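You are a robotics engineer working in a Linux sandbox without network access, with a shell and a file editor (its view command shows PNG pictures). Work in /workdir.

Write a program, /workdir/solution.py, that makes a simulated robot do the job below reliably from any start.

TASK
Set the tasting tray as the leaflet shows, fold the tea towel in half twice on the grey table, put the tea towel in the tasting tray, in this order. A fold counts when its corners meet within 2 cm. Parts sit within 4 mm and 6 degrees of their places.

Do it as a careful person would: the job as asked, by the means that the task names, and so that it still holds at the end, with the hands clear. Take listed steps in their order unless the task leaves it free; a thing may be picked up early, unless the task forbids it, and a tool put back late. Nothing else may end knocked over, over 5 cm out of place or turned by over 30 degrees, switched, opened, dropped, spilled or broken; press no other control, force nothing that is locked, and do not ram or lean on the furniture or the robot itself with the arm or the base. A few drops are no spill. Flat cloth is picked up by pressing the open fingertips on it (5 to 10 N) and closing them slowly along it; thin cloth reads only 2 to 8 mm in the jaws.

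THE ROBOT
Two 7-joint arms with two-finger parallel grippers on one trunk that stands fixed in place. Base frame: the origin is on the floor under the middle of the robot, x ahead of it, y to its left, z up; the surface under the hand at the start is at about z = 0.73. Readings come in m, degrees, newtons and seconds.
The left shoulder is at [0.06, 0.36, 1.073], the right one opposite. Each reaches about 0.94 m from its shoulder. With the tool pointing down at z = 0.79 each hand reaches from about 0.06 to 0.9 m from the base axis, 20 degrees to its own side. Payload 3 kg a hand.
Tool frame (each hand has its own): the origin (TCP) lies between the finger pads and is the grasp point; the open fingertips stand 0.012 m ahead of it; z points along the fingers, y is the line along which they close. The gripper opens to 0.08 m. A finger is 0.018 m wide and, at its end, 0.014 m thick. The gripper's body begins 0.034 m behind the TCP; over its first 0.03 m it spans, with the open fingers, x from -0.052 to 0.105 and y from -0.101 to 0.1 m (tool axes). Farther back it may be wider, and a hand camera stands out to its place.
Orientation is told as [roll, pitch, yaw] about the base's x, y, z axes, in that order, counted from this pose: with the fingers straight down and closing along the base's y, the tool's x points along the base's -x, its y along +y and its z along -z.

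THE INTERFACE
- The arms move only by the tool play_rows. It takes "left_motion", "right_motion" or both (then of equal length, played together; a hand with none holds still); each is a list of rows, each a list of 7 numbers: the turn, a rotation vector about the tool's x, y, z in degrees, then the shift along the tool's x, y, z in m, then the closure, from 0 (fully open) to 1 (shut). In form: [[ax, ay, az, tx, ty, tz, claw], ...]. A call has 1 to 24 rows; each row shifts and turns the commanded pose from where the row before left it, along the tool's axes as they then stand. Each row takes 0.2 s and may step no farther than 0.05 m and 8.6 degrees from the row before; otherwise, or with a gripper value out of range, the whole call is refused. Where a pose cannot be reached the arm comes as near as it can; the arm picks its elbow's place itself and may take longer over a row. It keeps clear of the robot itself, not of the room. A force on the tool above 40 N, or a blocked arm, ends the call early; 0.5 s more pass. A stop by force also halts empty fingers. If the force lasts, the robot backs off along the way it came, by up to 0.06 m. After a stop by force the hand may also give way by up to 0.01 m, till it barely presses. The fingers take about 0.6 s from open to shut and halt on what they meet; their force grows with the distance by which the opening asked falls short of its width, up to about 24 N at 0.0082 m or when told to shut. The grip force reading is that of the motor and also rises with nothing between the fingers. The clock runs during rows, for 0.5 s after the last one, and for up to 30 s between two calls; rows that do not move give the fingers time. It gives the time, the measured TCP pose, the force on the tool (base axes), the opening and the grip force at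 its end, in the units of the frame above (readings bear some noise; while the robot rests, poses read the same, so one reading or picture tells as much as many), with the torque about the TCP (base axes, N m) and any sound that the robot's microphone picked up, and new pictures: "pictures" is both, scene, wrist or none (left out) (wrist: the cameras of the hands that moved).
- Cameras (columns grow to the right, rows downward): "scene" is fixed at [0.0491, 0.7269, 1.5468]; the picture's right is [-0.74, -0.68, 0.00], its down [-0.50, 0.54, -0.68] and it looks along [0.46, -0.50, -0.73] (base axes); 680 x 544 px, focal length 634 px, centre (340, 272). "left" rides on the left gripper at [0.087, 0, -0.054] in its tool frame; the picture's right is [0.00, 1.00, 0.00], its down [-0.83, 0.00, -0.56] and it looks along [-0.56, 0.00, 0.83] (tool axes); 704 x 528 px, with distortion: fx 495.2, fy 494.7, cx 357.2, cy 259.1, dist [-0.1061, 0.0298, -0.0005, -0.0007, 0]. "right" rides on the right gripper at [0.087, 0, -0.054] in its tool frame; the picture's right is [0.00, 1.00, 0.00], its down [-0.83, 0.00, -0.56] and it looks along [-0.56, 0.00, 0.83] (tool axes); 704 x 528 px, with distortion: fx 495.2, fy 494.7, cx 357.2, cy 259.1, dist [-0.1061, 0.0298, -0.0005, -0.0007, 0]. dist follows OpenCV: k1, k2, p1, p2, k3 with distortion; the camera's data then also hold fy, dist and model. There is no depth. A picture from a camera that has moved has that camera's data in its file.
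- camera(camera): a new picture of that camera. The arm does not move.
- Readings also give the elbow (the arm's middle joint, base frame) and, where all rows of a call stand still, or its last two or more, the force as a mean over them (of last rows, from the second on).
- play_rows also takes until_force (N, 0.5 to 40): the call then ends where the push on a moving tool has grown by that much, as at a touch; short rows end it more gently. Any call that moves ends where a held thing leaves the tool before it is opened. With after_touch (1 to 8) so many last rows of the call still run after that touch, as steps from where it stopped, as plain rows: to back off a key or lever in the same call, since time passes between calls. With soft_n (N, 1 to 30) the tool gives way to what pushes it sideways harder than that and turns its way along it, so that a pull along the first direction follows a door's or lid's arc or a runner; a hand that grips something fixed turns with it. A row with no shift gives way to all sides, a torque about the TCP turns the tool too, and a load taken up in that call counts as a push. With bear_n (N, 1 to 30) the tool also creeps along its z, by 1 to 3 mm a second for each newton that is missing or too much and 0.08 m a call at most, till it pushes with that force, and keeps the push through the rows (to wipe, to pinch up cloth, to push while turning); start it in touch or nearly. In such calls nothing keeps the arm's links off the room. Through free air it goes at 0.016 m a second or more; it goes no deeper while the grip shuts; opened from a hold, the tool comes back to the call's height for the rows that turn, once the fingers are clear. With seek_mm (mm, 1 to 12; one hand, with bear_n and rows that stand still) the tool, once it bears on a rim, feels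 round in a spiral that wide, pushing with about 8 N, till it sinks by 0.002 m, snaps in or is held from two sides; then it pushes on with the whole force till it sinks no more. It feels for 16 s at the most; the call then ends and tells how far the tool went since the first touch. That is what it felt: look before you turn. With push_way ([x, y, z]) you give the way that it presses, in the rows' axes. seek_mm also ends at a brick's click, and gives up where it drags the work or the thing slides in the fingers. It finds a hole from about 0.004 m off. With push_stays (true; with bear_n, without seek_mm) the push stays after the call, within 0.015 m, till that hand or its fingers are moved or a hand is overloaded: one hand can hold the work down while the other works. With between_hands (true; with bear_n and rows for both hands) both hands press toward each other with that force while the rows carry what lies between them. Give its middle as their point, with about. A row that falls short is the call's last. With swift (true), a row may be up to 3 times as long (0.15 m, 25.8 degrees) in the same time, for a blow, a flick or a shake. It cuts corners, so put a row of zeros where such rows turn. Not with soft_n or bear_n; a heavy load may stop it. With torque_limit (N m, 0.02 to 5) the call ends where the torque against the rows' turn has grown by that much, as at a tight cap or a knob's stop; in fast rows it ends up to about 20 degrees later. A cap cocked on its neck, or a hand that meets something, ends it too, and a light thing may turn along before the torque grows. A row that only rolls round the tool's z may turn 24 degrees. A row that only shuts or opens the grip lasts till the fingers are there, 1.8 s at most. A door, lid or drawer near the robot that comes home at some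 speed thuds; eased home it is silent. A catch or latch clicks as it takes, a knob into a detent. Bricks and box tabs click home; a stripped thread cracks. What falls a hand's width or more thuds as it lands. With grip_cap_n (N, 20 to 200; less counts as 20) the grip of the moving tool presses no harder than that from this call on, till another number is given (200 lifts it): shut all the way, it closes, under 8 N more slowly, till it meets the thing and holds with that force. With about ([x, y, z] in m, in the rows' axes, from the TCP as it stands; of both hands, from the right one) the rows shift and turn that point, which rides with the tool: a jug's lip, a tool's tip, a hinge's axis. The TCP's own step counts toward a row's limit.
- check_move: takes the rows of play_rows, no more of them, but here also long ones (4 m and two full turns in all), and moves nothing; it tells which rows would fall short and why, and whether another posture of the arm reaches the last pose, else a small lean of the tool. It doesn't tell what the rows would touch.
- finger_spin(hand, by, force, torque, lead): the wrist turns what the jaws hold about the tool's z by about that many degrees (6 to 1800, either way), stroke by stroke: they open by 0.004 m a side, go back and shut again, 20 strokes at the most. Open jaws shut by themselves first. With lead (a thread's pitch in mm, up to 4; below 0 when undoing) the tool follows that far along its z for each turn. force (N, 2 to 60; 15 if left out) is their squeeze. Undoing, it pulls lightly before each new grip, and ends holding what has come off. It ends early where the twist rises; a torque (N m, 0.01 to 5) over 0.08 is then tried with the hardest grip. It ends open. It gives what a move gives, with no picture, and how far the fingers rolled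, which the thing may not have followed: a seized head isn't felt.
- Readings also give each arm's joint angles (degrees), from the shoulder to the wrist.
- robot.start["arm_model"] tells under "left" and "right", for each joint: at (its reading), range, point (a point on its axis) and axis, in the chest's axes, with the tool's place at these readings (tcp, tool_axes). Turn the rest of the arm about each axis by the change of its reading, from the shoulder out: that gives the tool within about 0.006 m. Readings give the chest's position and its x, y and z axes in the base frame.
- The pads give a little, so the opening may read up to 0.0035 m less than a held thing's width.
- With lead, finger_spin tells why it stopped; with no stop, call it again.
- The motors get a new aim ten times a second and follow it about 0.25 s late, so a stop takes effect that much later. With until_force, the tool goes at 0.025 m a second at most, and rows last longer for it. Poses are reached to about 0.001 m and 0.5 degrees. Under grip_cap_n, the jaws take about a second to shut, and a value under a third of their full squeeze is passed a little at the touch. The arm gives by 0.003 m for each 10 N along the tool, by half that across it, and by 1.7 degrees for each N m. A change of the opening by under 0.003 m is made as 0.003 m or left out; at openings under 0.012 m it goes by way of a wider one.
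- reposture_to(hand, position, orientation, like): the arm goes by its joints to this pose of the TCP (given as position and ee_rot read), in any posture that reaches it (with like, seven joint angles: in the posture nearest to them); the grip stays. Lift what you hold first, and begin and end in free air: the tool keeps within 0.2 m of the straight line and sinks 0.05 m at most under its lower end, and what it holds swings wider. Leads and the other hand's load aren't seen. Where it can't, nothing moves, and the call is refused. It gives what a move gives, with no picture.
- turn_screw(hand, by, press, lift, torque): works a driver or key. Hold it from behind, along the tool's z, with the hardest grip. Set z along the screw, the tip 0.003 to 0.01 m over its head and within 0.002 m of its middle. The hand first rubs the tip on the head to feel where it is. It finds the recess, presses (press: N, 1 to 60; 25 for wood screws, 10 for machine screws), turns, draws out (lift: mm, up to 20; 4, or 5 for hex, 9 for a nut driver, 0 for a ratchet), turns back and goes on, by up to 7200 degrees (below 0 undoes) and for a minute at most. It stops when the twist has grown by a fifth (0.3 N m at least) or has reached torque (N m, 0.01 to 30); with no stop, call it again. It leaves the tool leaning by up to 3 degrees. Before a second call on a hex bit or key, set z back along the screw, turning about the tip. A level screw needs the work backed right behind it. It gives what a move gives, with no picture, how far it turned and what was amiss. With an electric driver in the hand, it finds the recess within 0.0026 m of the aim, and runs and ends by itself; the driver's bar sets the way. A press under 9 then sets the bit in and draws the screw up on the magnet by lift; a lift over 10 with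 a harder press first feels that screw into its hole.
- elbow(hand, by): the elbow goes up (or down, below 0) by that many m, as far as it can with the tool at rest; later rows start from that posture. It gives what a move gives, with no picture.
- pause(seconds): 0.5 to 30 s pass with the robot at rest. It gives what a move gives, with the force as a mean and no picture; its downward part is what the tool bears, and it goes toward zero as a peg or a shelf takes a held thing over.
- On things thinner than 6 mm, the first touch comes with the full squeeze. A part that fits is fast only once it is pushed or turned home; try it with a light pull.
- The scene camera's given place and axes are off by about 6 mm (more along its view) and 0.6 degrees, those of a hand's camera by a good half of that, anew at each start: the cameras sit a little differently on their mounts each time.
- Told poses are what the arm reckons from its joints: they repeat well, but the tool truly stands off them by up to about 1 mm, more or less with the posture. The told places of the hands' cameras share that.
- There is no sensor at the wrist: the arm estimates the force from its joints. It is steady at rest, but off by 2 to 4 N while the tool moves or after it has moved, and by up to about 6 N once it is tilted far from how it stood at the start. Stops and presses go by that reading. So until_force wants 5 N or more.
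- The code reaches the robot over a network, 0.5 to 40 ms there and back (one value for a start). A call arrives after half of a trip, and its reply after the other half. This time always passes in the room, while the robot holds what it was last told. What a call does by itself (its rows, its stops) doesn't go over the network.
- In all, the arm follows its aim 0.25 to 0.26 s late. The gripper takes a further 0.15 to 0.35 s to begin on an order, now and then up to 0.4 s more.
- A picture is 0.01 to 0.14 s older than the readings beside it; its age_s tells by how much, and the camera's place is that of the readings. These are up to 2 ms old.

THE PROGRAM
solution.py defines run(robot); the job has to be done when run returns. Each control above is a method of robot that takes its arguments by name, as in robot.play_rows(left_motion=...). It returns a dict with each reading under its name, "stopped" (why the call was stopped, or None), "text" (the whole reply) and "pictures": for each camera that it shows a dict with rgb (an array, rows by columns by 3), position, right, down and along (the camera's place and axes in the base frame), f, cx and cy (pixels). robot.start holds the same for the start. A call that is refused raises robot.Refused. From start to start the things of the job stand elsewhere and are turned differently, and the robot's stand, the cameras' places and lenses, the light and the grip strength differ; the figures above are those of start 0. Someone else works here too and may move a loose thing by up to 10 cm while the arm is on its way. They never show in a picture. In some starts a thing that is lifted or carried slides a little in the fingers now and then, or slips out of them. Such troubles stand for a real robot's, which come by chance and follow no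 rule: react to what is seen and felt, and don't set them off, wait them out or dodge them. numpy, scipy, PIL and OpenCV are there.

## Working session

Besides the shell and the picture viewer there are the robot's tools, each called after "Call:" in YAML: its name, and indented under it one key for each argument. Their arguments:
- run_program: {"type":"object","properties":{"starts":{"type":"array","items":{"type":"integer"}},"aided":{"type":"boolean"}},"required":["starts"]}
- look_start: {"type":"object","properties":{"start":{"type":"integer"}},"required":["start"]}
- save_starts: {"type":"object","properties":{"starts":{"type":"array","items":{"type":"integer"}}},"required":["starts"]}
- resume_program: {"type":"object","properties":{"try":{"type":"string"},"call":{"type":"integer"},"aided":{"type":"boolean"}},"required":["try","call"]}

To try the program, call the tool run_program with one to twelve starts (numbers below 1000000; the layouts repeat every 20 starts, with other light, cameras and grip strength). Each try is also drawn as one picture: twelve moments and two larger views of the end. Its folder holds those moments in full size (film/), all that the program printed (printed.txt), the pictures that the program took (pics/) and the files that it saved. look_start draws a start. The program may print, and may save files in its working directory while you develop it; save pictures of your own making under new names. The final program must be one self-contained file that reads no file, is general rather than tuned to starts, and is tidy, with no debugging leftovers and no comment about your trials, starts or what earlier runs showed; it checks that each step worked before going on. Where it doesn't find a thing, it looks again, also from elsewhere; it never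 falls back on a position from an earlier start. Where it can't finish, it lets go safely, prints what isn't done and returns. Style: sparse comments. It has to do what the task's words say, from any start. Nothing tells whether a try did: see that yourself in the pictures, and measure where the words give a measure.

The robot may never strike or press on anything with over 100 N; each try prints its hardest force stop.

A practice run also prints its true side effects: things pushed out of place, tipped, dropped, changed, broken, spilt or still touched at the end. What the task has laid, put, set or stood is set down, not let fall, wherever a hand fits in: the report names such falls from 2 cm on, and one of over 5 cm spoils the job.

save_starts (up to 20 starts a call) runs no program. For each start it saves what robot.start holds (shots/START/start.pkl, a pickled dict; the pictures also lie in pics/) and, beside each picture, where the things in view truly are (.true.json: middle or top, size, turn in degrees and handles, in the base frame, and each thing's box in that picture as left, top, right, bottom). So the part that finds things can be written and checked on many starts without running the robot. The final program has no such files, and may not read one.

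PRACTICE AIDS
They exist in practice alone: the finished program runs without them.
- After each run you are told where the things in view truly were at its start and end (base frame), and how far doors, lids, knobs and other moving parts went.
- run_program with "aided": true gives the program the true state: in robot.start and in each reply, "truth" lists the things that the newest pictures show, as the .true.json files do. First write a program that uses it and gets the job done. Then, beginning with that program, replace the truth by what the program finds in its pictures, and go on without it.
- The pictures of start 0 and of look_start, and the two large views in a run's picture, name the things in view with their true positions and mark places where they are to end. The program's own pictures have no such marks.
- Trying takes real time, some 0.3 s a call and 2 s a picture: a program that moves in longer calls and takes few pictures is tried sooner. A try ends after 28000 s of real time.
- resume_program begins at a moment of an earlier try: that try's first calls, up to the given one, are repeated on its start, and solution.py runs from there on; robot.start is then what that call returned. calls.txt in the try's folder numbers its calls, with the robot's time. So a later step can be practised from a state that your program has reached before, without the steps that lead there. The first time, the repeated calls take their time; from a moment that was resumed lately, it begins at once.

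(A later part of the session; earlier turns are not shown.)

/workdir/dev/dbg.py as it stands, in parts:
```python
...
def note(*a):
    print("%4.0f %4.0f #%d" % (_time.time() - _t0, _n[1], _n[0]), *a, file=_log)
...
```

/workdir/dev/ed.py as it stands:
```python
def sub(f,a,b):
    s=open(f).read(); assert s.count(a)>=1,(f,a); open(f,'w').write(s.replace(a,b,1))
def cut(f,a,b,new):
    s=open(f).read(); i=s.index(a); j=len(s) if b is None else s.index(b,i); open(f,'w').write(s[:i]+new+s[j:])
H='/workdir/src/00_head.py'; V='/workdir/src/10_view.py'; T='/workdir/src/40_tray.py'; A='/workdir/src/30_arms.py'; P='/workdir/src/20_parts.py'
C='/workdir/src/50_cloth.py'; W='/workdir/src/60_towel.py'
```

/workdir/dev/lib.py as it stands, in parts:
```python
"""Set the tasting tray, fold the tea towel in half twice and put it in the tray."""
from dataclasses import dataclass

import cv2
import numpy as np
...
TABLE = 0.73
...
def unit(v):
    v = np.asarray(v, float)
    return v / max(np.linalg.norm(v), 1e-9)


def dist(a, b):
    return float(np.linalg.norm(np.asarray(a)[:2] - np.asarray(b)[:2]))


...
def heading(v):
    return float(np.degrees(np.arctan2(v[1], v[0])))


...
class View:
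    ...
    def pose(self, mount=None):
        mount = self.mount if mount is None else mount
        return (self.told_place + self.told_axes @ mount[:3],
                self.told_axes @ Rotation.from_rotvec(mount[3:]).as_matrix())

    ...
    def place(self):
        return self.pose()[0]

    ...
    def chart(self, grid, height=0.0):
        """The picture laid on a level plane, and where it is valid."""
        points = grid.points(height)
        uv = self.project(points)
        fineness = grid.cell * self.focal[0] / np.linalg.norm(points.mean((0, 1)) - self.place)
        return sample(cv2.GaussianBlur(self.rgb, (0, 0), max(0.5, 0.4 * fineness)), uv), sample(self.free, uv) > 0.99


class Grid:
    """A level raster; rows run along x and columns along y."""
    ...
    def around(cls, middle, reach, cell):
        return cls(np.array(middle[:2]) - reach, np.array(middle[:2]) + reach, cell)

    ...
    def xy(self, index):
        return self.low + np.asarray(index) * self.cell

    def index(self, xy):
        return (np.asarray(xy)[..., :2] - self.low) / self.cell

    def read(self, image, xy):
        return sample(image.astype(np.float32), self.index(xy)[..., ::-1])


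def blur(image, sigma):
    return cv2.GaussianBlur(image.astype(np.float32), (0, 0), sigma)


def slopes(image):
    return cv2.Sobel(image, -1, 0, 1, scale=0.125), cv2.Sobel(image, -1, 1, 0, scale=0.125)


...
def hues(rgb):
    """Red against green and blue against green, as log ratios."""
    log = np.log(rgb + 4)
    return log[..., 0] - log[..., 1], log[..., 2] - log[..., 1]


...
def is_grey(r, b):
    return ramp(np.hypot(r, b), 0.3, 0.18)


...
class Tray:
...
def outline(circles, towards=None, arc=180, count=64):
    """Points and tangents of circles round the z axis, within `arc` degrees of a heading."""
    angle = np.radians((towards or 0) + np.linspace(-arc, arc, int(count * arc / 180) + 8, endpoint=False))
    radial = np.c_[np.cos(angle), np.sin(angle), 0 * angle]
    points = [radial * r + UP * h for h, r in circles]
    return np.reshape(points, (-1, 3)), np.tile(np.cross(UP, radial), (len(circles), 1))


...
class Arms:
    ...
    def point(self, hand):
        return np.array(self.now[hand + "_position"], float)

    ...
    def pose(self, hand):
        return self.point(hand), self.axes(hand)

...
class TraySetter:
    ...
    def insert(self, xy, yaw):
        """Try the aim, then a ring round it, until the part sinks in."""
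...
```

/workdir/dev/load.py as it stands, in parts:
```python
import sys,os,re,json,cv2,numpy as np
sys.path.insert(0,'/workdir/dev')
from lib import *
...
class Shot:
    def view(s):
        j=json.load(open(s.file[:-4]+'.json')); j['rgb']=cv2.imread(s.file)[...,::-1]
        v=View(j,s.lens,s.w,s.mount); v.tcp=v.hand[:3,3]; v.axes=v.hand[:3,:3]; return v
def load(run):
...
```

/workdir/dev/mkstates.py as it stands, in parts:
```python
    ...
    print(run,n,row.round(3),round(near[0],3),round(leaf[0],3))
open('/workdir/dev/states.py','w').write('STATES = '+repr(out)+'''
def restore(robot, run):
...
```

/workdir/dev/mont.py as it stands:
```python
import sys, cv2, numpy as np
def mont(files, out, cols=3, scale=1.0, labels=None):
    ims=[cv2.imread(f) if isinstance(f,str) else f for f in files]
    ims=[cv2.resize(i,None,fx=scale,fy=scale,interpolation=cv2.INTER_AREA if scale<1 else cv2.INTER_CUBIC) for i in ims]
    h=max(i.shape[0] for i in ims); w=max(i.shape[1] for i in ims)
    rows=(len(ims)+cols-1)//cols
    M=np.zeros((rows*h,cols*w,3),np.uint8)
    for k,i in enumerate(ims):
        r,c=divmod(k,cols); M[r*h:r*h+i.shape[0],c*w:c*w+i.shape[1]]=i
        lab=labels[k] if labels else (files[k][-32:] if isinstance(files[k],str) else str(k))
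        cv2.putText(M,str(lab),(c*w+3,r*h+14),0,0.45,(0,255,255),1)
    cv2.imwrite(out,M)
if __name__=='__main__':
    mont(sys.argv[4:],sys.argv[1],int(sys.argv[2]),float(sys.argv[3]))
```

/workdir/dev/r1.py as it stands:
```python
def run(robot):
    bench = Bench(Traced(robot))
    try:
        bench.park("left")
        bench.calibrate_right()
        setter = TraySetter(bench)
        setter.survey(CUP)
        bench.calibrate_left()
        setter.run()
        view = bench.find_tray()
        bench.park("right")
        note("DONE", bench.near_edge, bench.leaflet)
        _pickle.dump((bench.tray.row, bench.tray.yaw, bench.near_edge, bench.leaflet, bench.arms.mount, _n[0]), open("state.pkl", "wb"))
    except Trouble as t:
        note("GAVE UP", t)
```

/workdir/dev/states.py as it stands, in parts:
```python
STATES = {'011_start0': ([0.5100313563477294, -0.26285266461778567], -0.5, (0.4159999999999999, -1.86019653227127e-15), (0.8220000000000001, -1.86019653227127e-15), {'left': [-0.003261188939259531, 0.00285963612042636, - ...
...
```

View /workdir/view/a.png

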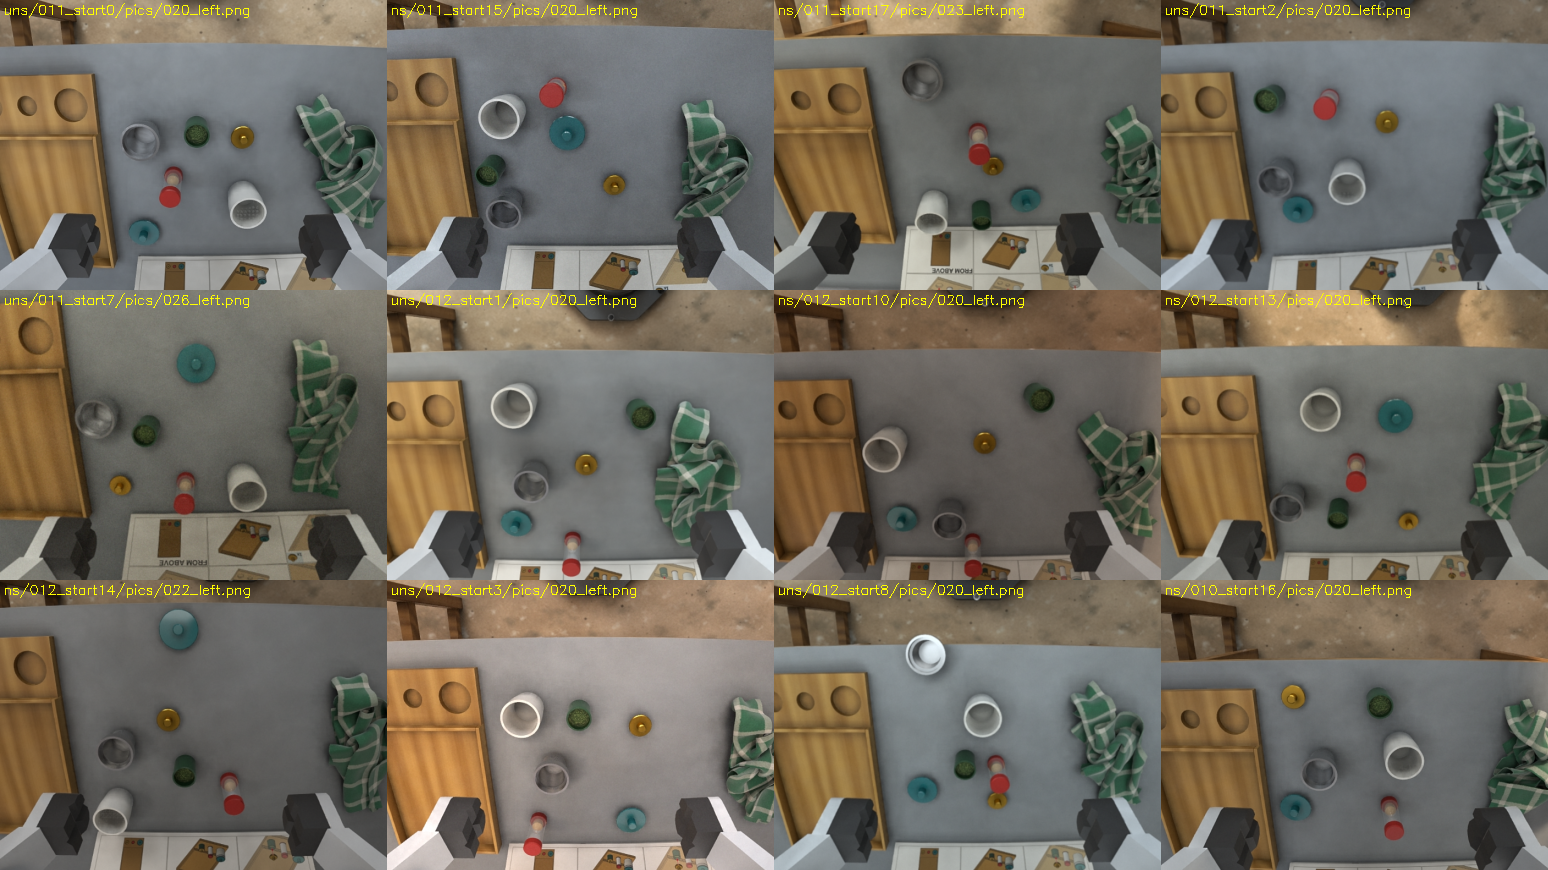

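```bash
cd /workdir; python3 - <<'E'
import sys; sys.path.insert(0,'dev')
from load import *
out=[]
for run,cell,half in (('023_start10',.0008,(.2,.28)),('030_start10',.0008,(.2,.28)),('034_start10',.0005,(.125,.175)),('017_start10',.0008,(.2,.28))):
    S,log=load(run); print(run,list(S))
    ks=[k for k in S if S[k].p[2]>.95]
    v=S[ks[0] if run[:3]=='030' else ks[-1]].view()
    c=v.place+v.pose()[1][:,2]*(v.place[2]-TABLE)/-v.pose()[1][2,2]
    g=Grid(c[:2]-half,c[:2]+half,cell)
    rgb,ok=v.chart(g,.002); out.append(np.ascontiguousarray((rgb*ok[...,None]).astype(np.uint8)[...,::-1])[:500,:700])
mont(out,'view/a.png',2,1,[0,1,2,3])
E
```

```text
023_start10 [10, 13, 18, 19, 25, 26, 31]
030_start10 [14, 15, 19, 20, 26, 34, 40, 46]
034_start10 [10, 15, 21]
017_start10 [17, 22, 25, 34, 40, 43]
```

View /workdir/view/a.png

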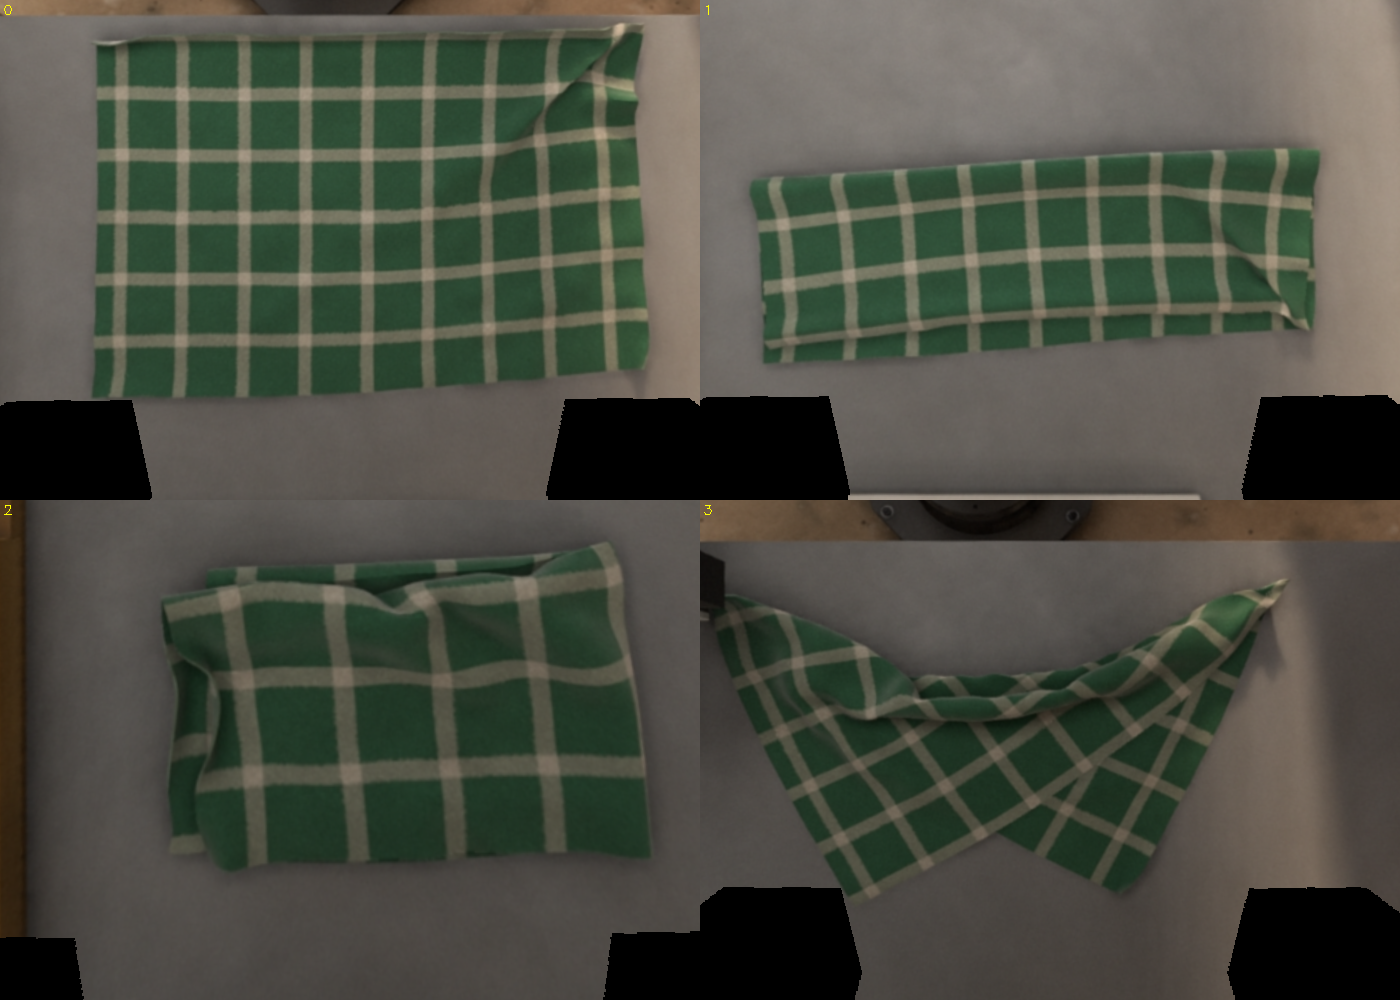

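```bash
cd /workdir; cat > src/50_cloth.py <<'E'

# ---------------------------------------------------------------- seeing the towel

LONG, SHORT = 0.44, 0.29


def normal(v):
    return np.array([-v[1], v[0]])


def disc(radius):
    return cv2.getStructuringElement(cv2.MORPH_ELLIPSE, (2 * radius + 1,) * 2)


@dataclass
class Tip:
    point: np.ndarray
    inward: np.ndarray
    angle: float


class Cloth:
    """The towel's outline on a level plane, as one picture shows it."""

    def __init__(self, view, grid, tray, height=0.003):
        self.grid = grid
        rgb, valid = view.chart(grid, height)
        r, b = hues(blur(rgb, 1.0))
        grey = valid & (is_grey(r, b) > 0.5) & (rgb.mean(2) > 35)
        r, b = (v - (np.median(v[grey]) if grey.sum() > 2000 else 0) for v in (r, b))
        green = (-(r + b) / 2).astype(np.float32)
        local = tray.local(grid.points())
        allowed = valid & ~((local[..., 0] < 0.045) & (local[..., 1] < 0.125)) & (rgb.max(2) > 14)
        deep = allowed & (green > 0.2) & (r < -0.15) & (b < -0.05)
        deep = cv2.morphologyEx(deep.astype(np.uint8), cv2.MORPH_OPEN, disc(2))
        # The pale stripes are only a little greener than the table.
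        pale = allowed & (green > np.maximum(0.05, 0.4 * cv2.dilate(green * deep, disc(1)))) & (r < 0.04)
        mask = cv2.morphologyEx(pale.astype(np.uint8) & cv2.dilate(deep, disc(9)), cv2.MORPH_OPEN, disc(1))
        mask = cv2.morphologyEx(mask | deep, cv2.MORPH_CLOSE, disc(7))
        contours = cv2.findContours(mask, cv2.RETR_EXTERNAL, cv2.CHAIN_APPROX_NONE)[0]
        contour = max(contours, key=cv2.contourArea, default=np.zeros((1, 1, 2), np.int32))
        self.mask = cv2.drawContours(np.zeros_like(mask), [contour], 0, 1, -1)
        self.area = self.mask.sum() * grid.cell ** 2
        self.middle = grid.xy(ndimage.center_of_mass(self.mask))
        self.outline = ndimage.gaussian_filter1d(grid.xy(contour[:, 0, ::-1]), 1.5, axis=0, mode="wrap")
        self.seen = grid.read(cv2.erode(np.pad(valid[1:-1, 1:-1], 1).astype(np.uint8), disc(3)), self.outline) > 0.5
        self.whole = self.seen.mean() > 0.985
        a, c = slopes(blur(np.log(rgb[..., 0] + 8), 1.0))
        weave = (a + 1j * c) ** 4 / (a * a + c * c + 1e-6) ** 1.5 * cv2.erode(self.mask, disc(3))
        self.weave = [blur(v, 9) for v in (weave.real, weave.imag, np.abs(weave))]

    def covers(self, xy):
        return self.grid.read(self.mask, np.asarray(xy)) > 0.5

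    def tips(self):
        """The outline's convex corners."""
        points = self.outline
        before, after = (np.roll(points, n, 0) - points for n in (28, -28))
        before, after = (v / (np.linalg.norm(v, axis=1)[:, None] + 1e-9) for v in (before, after))
        angle = np.degrees(np.arccos(np.clip((before * after).sum(1), -1, 1)))
        angle[~self.covers(points + 0.006 * (before + after)) | ~self.seen] = 180
        sharp = (angle < 130) & (angle == ndimage.minimum_filter1d(angle, 61, mode="wrap"))
        return [Tip(points[k], unit(before[k] + after[k]), angle[k]) for k in np.nonzero(sharp)[0]]

    def lined_up(self, points, direction):
        """From -1 to 1: how well the checks at these points run along and across this direction."""
        real, imag, total = (self.grid.read(v, points) for v in self.weave)
        return ((real + 1j * imag) * np.exp(-4j * np.arctan2(direction[1], direction[0]))).real / (total + 1e-3)

    def long_edge(self):
        """The (left, right) corners of a long edge that lies on top and across the table, or None."""
        best = (0.55, None)
        for left, right in permutations(self.tips(), 2):
            along = unit(left.point - right.point)
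            side = np.sign((left.inward + right.inward) @ normal(along)) * normal(along)
            line = right.point + np.linspace(0.08, 0.85, 30)[:, None] * (left.point - right.point)
            square = max(left.angle, right.angle) > 70 and min(left.inward @ -along, right.inward @ along) > 0.3
            if square and along[1] > 0.6 and 0.8 * LONG < dist(left.point, right.point) < 1.06 * LONG:
                score = self.lined_up(line + 0.025 * side, along).mean() + 0.1 * side[0]
                note("   edge", left.point.round(3), right.point.round(3), round(score, 2))
                best = max(best, (score, (left, right)), key=lambda e: e[0])
        return best[1]

    def side(self, start, end, reach=(0.012, 0.08)):
        """The outline near the start of this side, as a line (point, direction)."""
        along = unit(end - start)
        run, off = (self.outline - start) @ along, (self.outline - start) @ normal(along)
        near = (run > reach[0]) & (run < reach[1]) & (np.abs(off) < 0.03) & self.seen
        if near.sum() < 12:
            return start, along
        line = cv2.fitLine((self.outline[near] * 1e3).astype(np.float32), cv2.DIST_L1, 0, 0.01, 0.01).ravel()
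        return line[2:] / 1e3, line[:2].astype(float)

    def corner(self, guess, before, after):
        """Where the two sides meet that run from about here towards these points."""
        (p, u), (q, v) = self.side(guess, before), self.side(guess, after)
        return p + u * ((q - p) @ normal(v)) / (u @ normal(v)) if abs(u @ normal(v)) > 0.5 else guess

    def corners(self):
        """Near left, far left, far right and near right, taking the outline for a rectangle."""
        box = cv2.boxPoints(cv2.minAreaRect((self.outline * 1e3).astype(np.float32))).astype(float) / 1e3
        middle = box.mean(0)
        box = sorted(box, key=lambda p: -heading(p - middle))
        box = [self.outline[((self.outline - middle) @ (unit(box[k] - box[k - 1]) + unit(box[k] - box[k - 3]))).argmax()]
               for k in range(4)]
        return np.array([self.corner(box[k], box[k - 1], box[k - 3]) for k in range(4)])

    def raggedness(self, corners):
        """How far the outline and the figure of these corners part."""
        frame_ = np.concatenate([np.linspace(corners[k - 1], corners[k], 150) for k in range(4)])
        gaps = np.linalg.norm(frame_[:, None] - self.outline[::2], axis=2)
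        return float(max(gaps.min(0).max(), gaps.min(1).max()))

E
python3 - <<'E'
import sys; sys.path.insert(0,'/workdir/dev')
from ed import *
sub(H,"from dataclasses import dataclass\n","from dataclasses import dataclass\nfrom itertools import permutations\n")
E
cat > dev/t6.py <<'E'
import sys; sys.path.insert(0,'/workdir/dev')
import lib; lib.note=lambda *a: print(*a) if VERB else None
from load import *
import pickle
VERB=False
exec(open('/workdir/dev/states.py').readline())
def tray_of(run):
    f=f'/workdir/runs/{run}/state.pkl'
    if os.path.exists(f): s=pickle.load(open(f,'rb')); return Tray(np.array(s[0]),s[1])
    k=run.split('_')[1]
    for n,s in STATES.items():
        if n.split('_')[1]==k: return Tray(np.array(s[0]),s[1])
    return Tray(np.array([.3,-.6]),0)
def draw(run,v,half=None,quad=False,height=.003,scale=1):
    c=v.place+v.pose()[1][:,2]*(v.place[2]-TABLE)/-v.pose()[1][2,2]
    g=Grid.around(c,.42,.001); cl=Cloth(v,g,tray_of(run),height)
    rgb,ok=v.chart(g,height); im=np.ascontiguousarray((rgb*ok[...,None]).astype(np.uint8)[...,::-1])
    im=cv2.resize(im,None,fx=scale,fy=scale)
    px=lambda p: tuple(int(round((x+.5)*scale-.5)) for x in g.index(p)[::-1])
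    for p in cl.outline[::3]: cv2.circle(im,px(p),0,(255,0,255),-1)
    for t in cl.tips(): cv2.line(im,px(t.point),px(t.point+.02*t.inward),(0,255,255),1); cv2.putText(im,str(int(t.angle)),px(t.point-.012*t.inward),0,.4,(0,255,255))
    e=cl.long_edge()
    if e: cv2.line(im,px(e[0].point),px(e[1].point),(255,255,0),1)
    if quad:
        q=cl.corners()
        for p in q: cv2.circle(im,px(p),4,(0,0,255),1)
    m=np.array(px(cl.middle)); h=(np.array(half or (.19,.26))*1000*scale).astype(int)
    im=np.pad(im,((600,600),(600,600),(0,0)))[m[1]+600-h[0]:m[1]+600+h[0],m[0]+600-h[1]:m[0]+600+h[1]]
    return cl,np.ascontiguousarray(im)
if __name__=='__main__':
    out=[];names=[]; VERB=True
    for a in sys.argv[1:]:
        run,ks=a.split('@'); S,log=load(run)
        for k in ks.split(','):
            k=[c for c in S if S[c].hand=='left'][0] if k=='L' else int(k)
            cl,im=draw(run,S[k].view(),quad=True); out.append(im); names.append(f'{run}@{k}')
            q=cl.corners(); print(names[-1],'area %.4f'%cl.area,cl.whole,np.array([dist(q[i],q[i-1]) for i in range(4)])*1e3,'rag %.1f'%(cl.raggedness(q)*1e3))
    mont(out,'/workdir/view/a.png',3,1,names)
E
./mk dev/dbg.py dev/r1.py; python3 dev/t6.py 023_start10@31 030_start10@26 034_start10@21 017_start10@17,34 011_start7@L 011_start15@L 012_start8@L 012_start13@L
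```

```text
   edge [0.6 0.3] [ 0.7 -0.2] 0.6
   edge [0.4 0.3] [ 0.4 -0.2] 0.82
023_start10@31 area 0.1242 False [434.5 269.6 447.1 281.9] rag 9.1
   edge [0.6 0.3] [ 0.5 -0.2] 0.07
   edge [0.6 0.3] [ 0.7 -0.2] 0.57
   edge [0.5 0.3] [ 0.5 -0.2] 0.72
030_start10@26 area 0.0668 True [451.  145.  441.9 148.3] rag 3.9
034_start10@21 area 0.0348 True [222.7 153.8 245.5 147. ] rag 15.6
017_start10@17 area 0.0174 False [242.8 159.  165.   65.2] rag 58.9
   edge [0.6 0.2] [ 0.4 -0.1] -0.24
   edge [0.4 0.3] [ 0.4 -0.1] 0.14
   edge [0.4 0.3] [ 0.7 -0. ] 0.34
017_start10@34 area 0.0641 True [464.2 282.1 221.6 290.7] rag 79.2
011_start7@20 area 0.0230 False [152.2 217.  101.1 326.6] rag 63.3
011_start15@16 area 0.0165 False [ 35.7 204.3 111.9 162.8] rag 52.0
012_start8@16 area 0.0194 False [ 32.  256.7 133.6 221.3] rag 52.1
012_start13@16 area 0.0209 False [156.  145.6  63.3 247.5] rag 27.2
```

View /workdir/view/a.png

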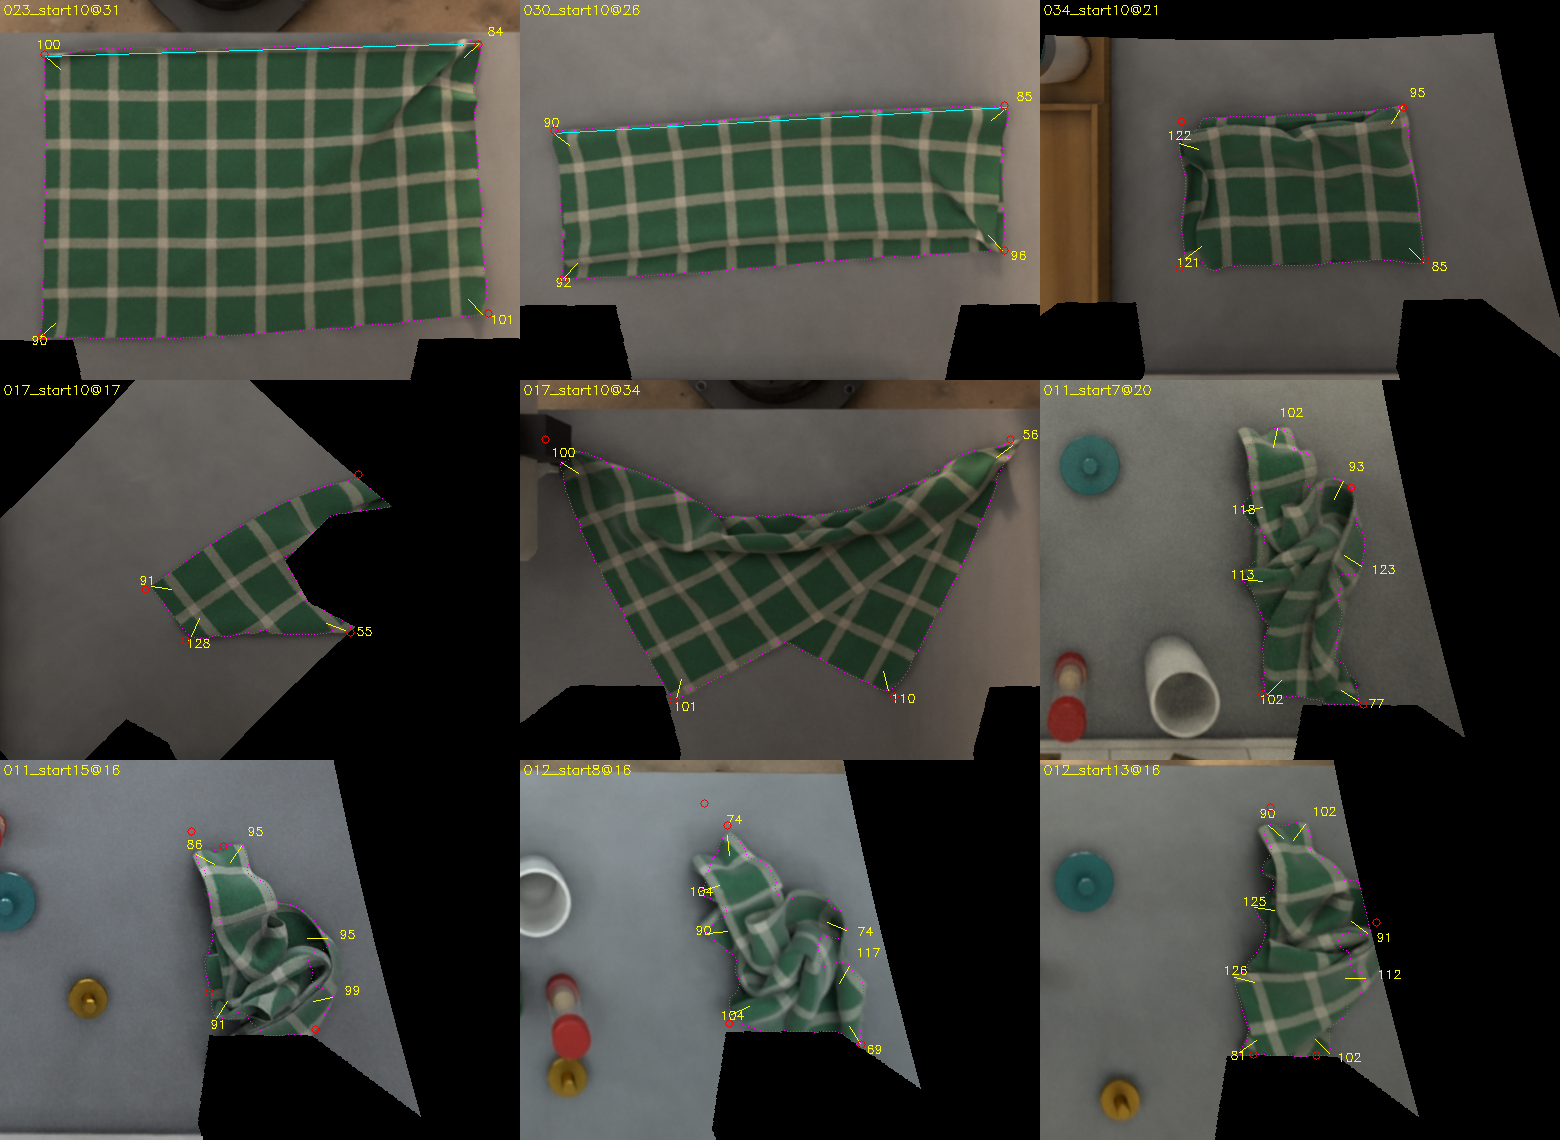

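```bash
cd /workdir; python3 - <<'E'
import sys; sys.path.insert(0,'dev')
from t6 import *
out=[]
for run in '011_start0 011_start15 011_start17 011_start2 011_start7 012_start1 012_start10 012_start13 012_start14 012_start3 012_start8 010_start16'.split():
    S,log=load(run); v=S[[c for c in S if S[c].hand=='left'][0]].view()
    c=v.place+v.pose()[1][:,2]*(v.place[2]-TABLE)/-v.pose()[1][2,2]
    g=Grid.around(c,.42,.001); cl=Cloth(v,g,tray_of(run)); g=Grid.around(cl.middle,np.array([.17,.12]),.001)
    rgb,valid=v.chart(g,.003); r,b=hues(blur(rgb,1)); grey=valid&(is_grey(r,b)>.5)&(rgb.mean(2)>35)
    r0,b0=np.median(r[grey]),np.median(b[grey]); r-=r0;b-=b0
    inside=g.read(cv2.erode(cl.mask,disc(6)),g.points()[...,:2]*0) if 0 else cl.grid.read(cv2.erode(cl.mask,disc(6)),g.points()[...,:2])>.5
    lum=rgb.mean(2); hi=inside&(lum>np.percentile(lum[inside],80)); lo=inside&(lum<np.percentile(lum[inside],50))
    out_=(cl.grid.read(cv2.dilate(cl.mask,disc(12)),g.points()[...,:2])<.5)&grey
    f=lambda m:'r%.2f b%.2f L%3d'%(np.median(r[m]),np.median(b[m]),np.median(lum[m]))
    print(run,'tab %.2f %.2f L%d sd %.3f'%(r0,b0,np.median(lum[grey]),np.std((r+b)[out_]/2)),'| pale',f(hi),'| green',f(lo))
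    out.append(cv2.applyColorMap((np.clip(-(r+b)/2*1000+60,0,255)*valid).astype(np.uint8),cv2.COLORMAP_TURBO))
mont(out,'view/a.png',6,1,list(range(12)))
E
```

```text
011_start0 tab -0.05 0.03 L110 sd 0.015 | pale r-0.04 b-0.11 L113 | green r-0.37 b-0.23 L 60
011_start15 tab -0.04 0.03 L104 sd 0.010 | pale r-0.05 b-0.12 L116 | green r-0.32 b-0.21 L 56
011_start17 tab -0.03 -0.03 L92 sd 0.005 | pale r-0.04 b-0.10 L 98 | green r-0.29 b-0.20 L 53
011_start2 tab -0.07 0.04 L109 sd 0.011 | pale r-0.04 b-0.12 L114 | green r-0.31 b-0.20 L 54
011_start7 tab 0.01 -0.09 L82 sd 0.008 | pale r-0.05 b-0.11 L 87 | green r-0.34 b-0.22 L 47
012_start1 tab -0.03 -0.00 L118 sd 0.010 | pale r-0.05 b-0.11 L124 | green r-0.36 b-0.24 L 66
012_start10 tab 0.05 -0.07 L88 sd 0.006 | pale r-0.04 b-0.10 L 90 | green r-0.37 b-0.23 L 50
012_start13 tab -0.02 -0.05 L97 sd 0.008 | pale r-0.04 b-0.12 L105 | green r-0.38 b-0.24 L 57
012_start14 tab -0.00 -0.02 L88 sd 0.006 | pale r-0.04 b-0.12 L 86 | green r-0.31 b-0.22 L 49
012_start3 tab 0.04 -0.03 L130 sd 0.008 | pale r-0.05 b-0.10 L134 | green r-0.35 b-0.21 L 71
012_start8 tab -0.07 0.02 L116 sd 0.004 | pale r-0.05 b-0.11 L117 | green r-0.33 b-0.21 L 62
010_start16 tab -0.03 0.00 L102 sd 0.004 | pale r-0.03 b-0.15 L115 | green r-0.32 b-0.22 L 39
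```

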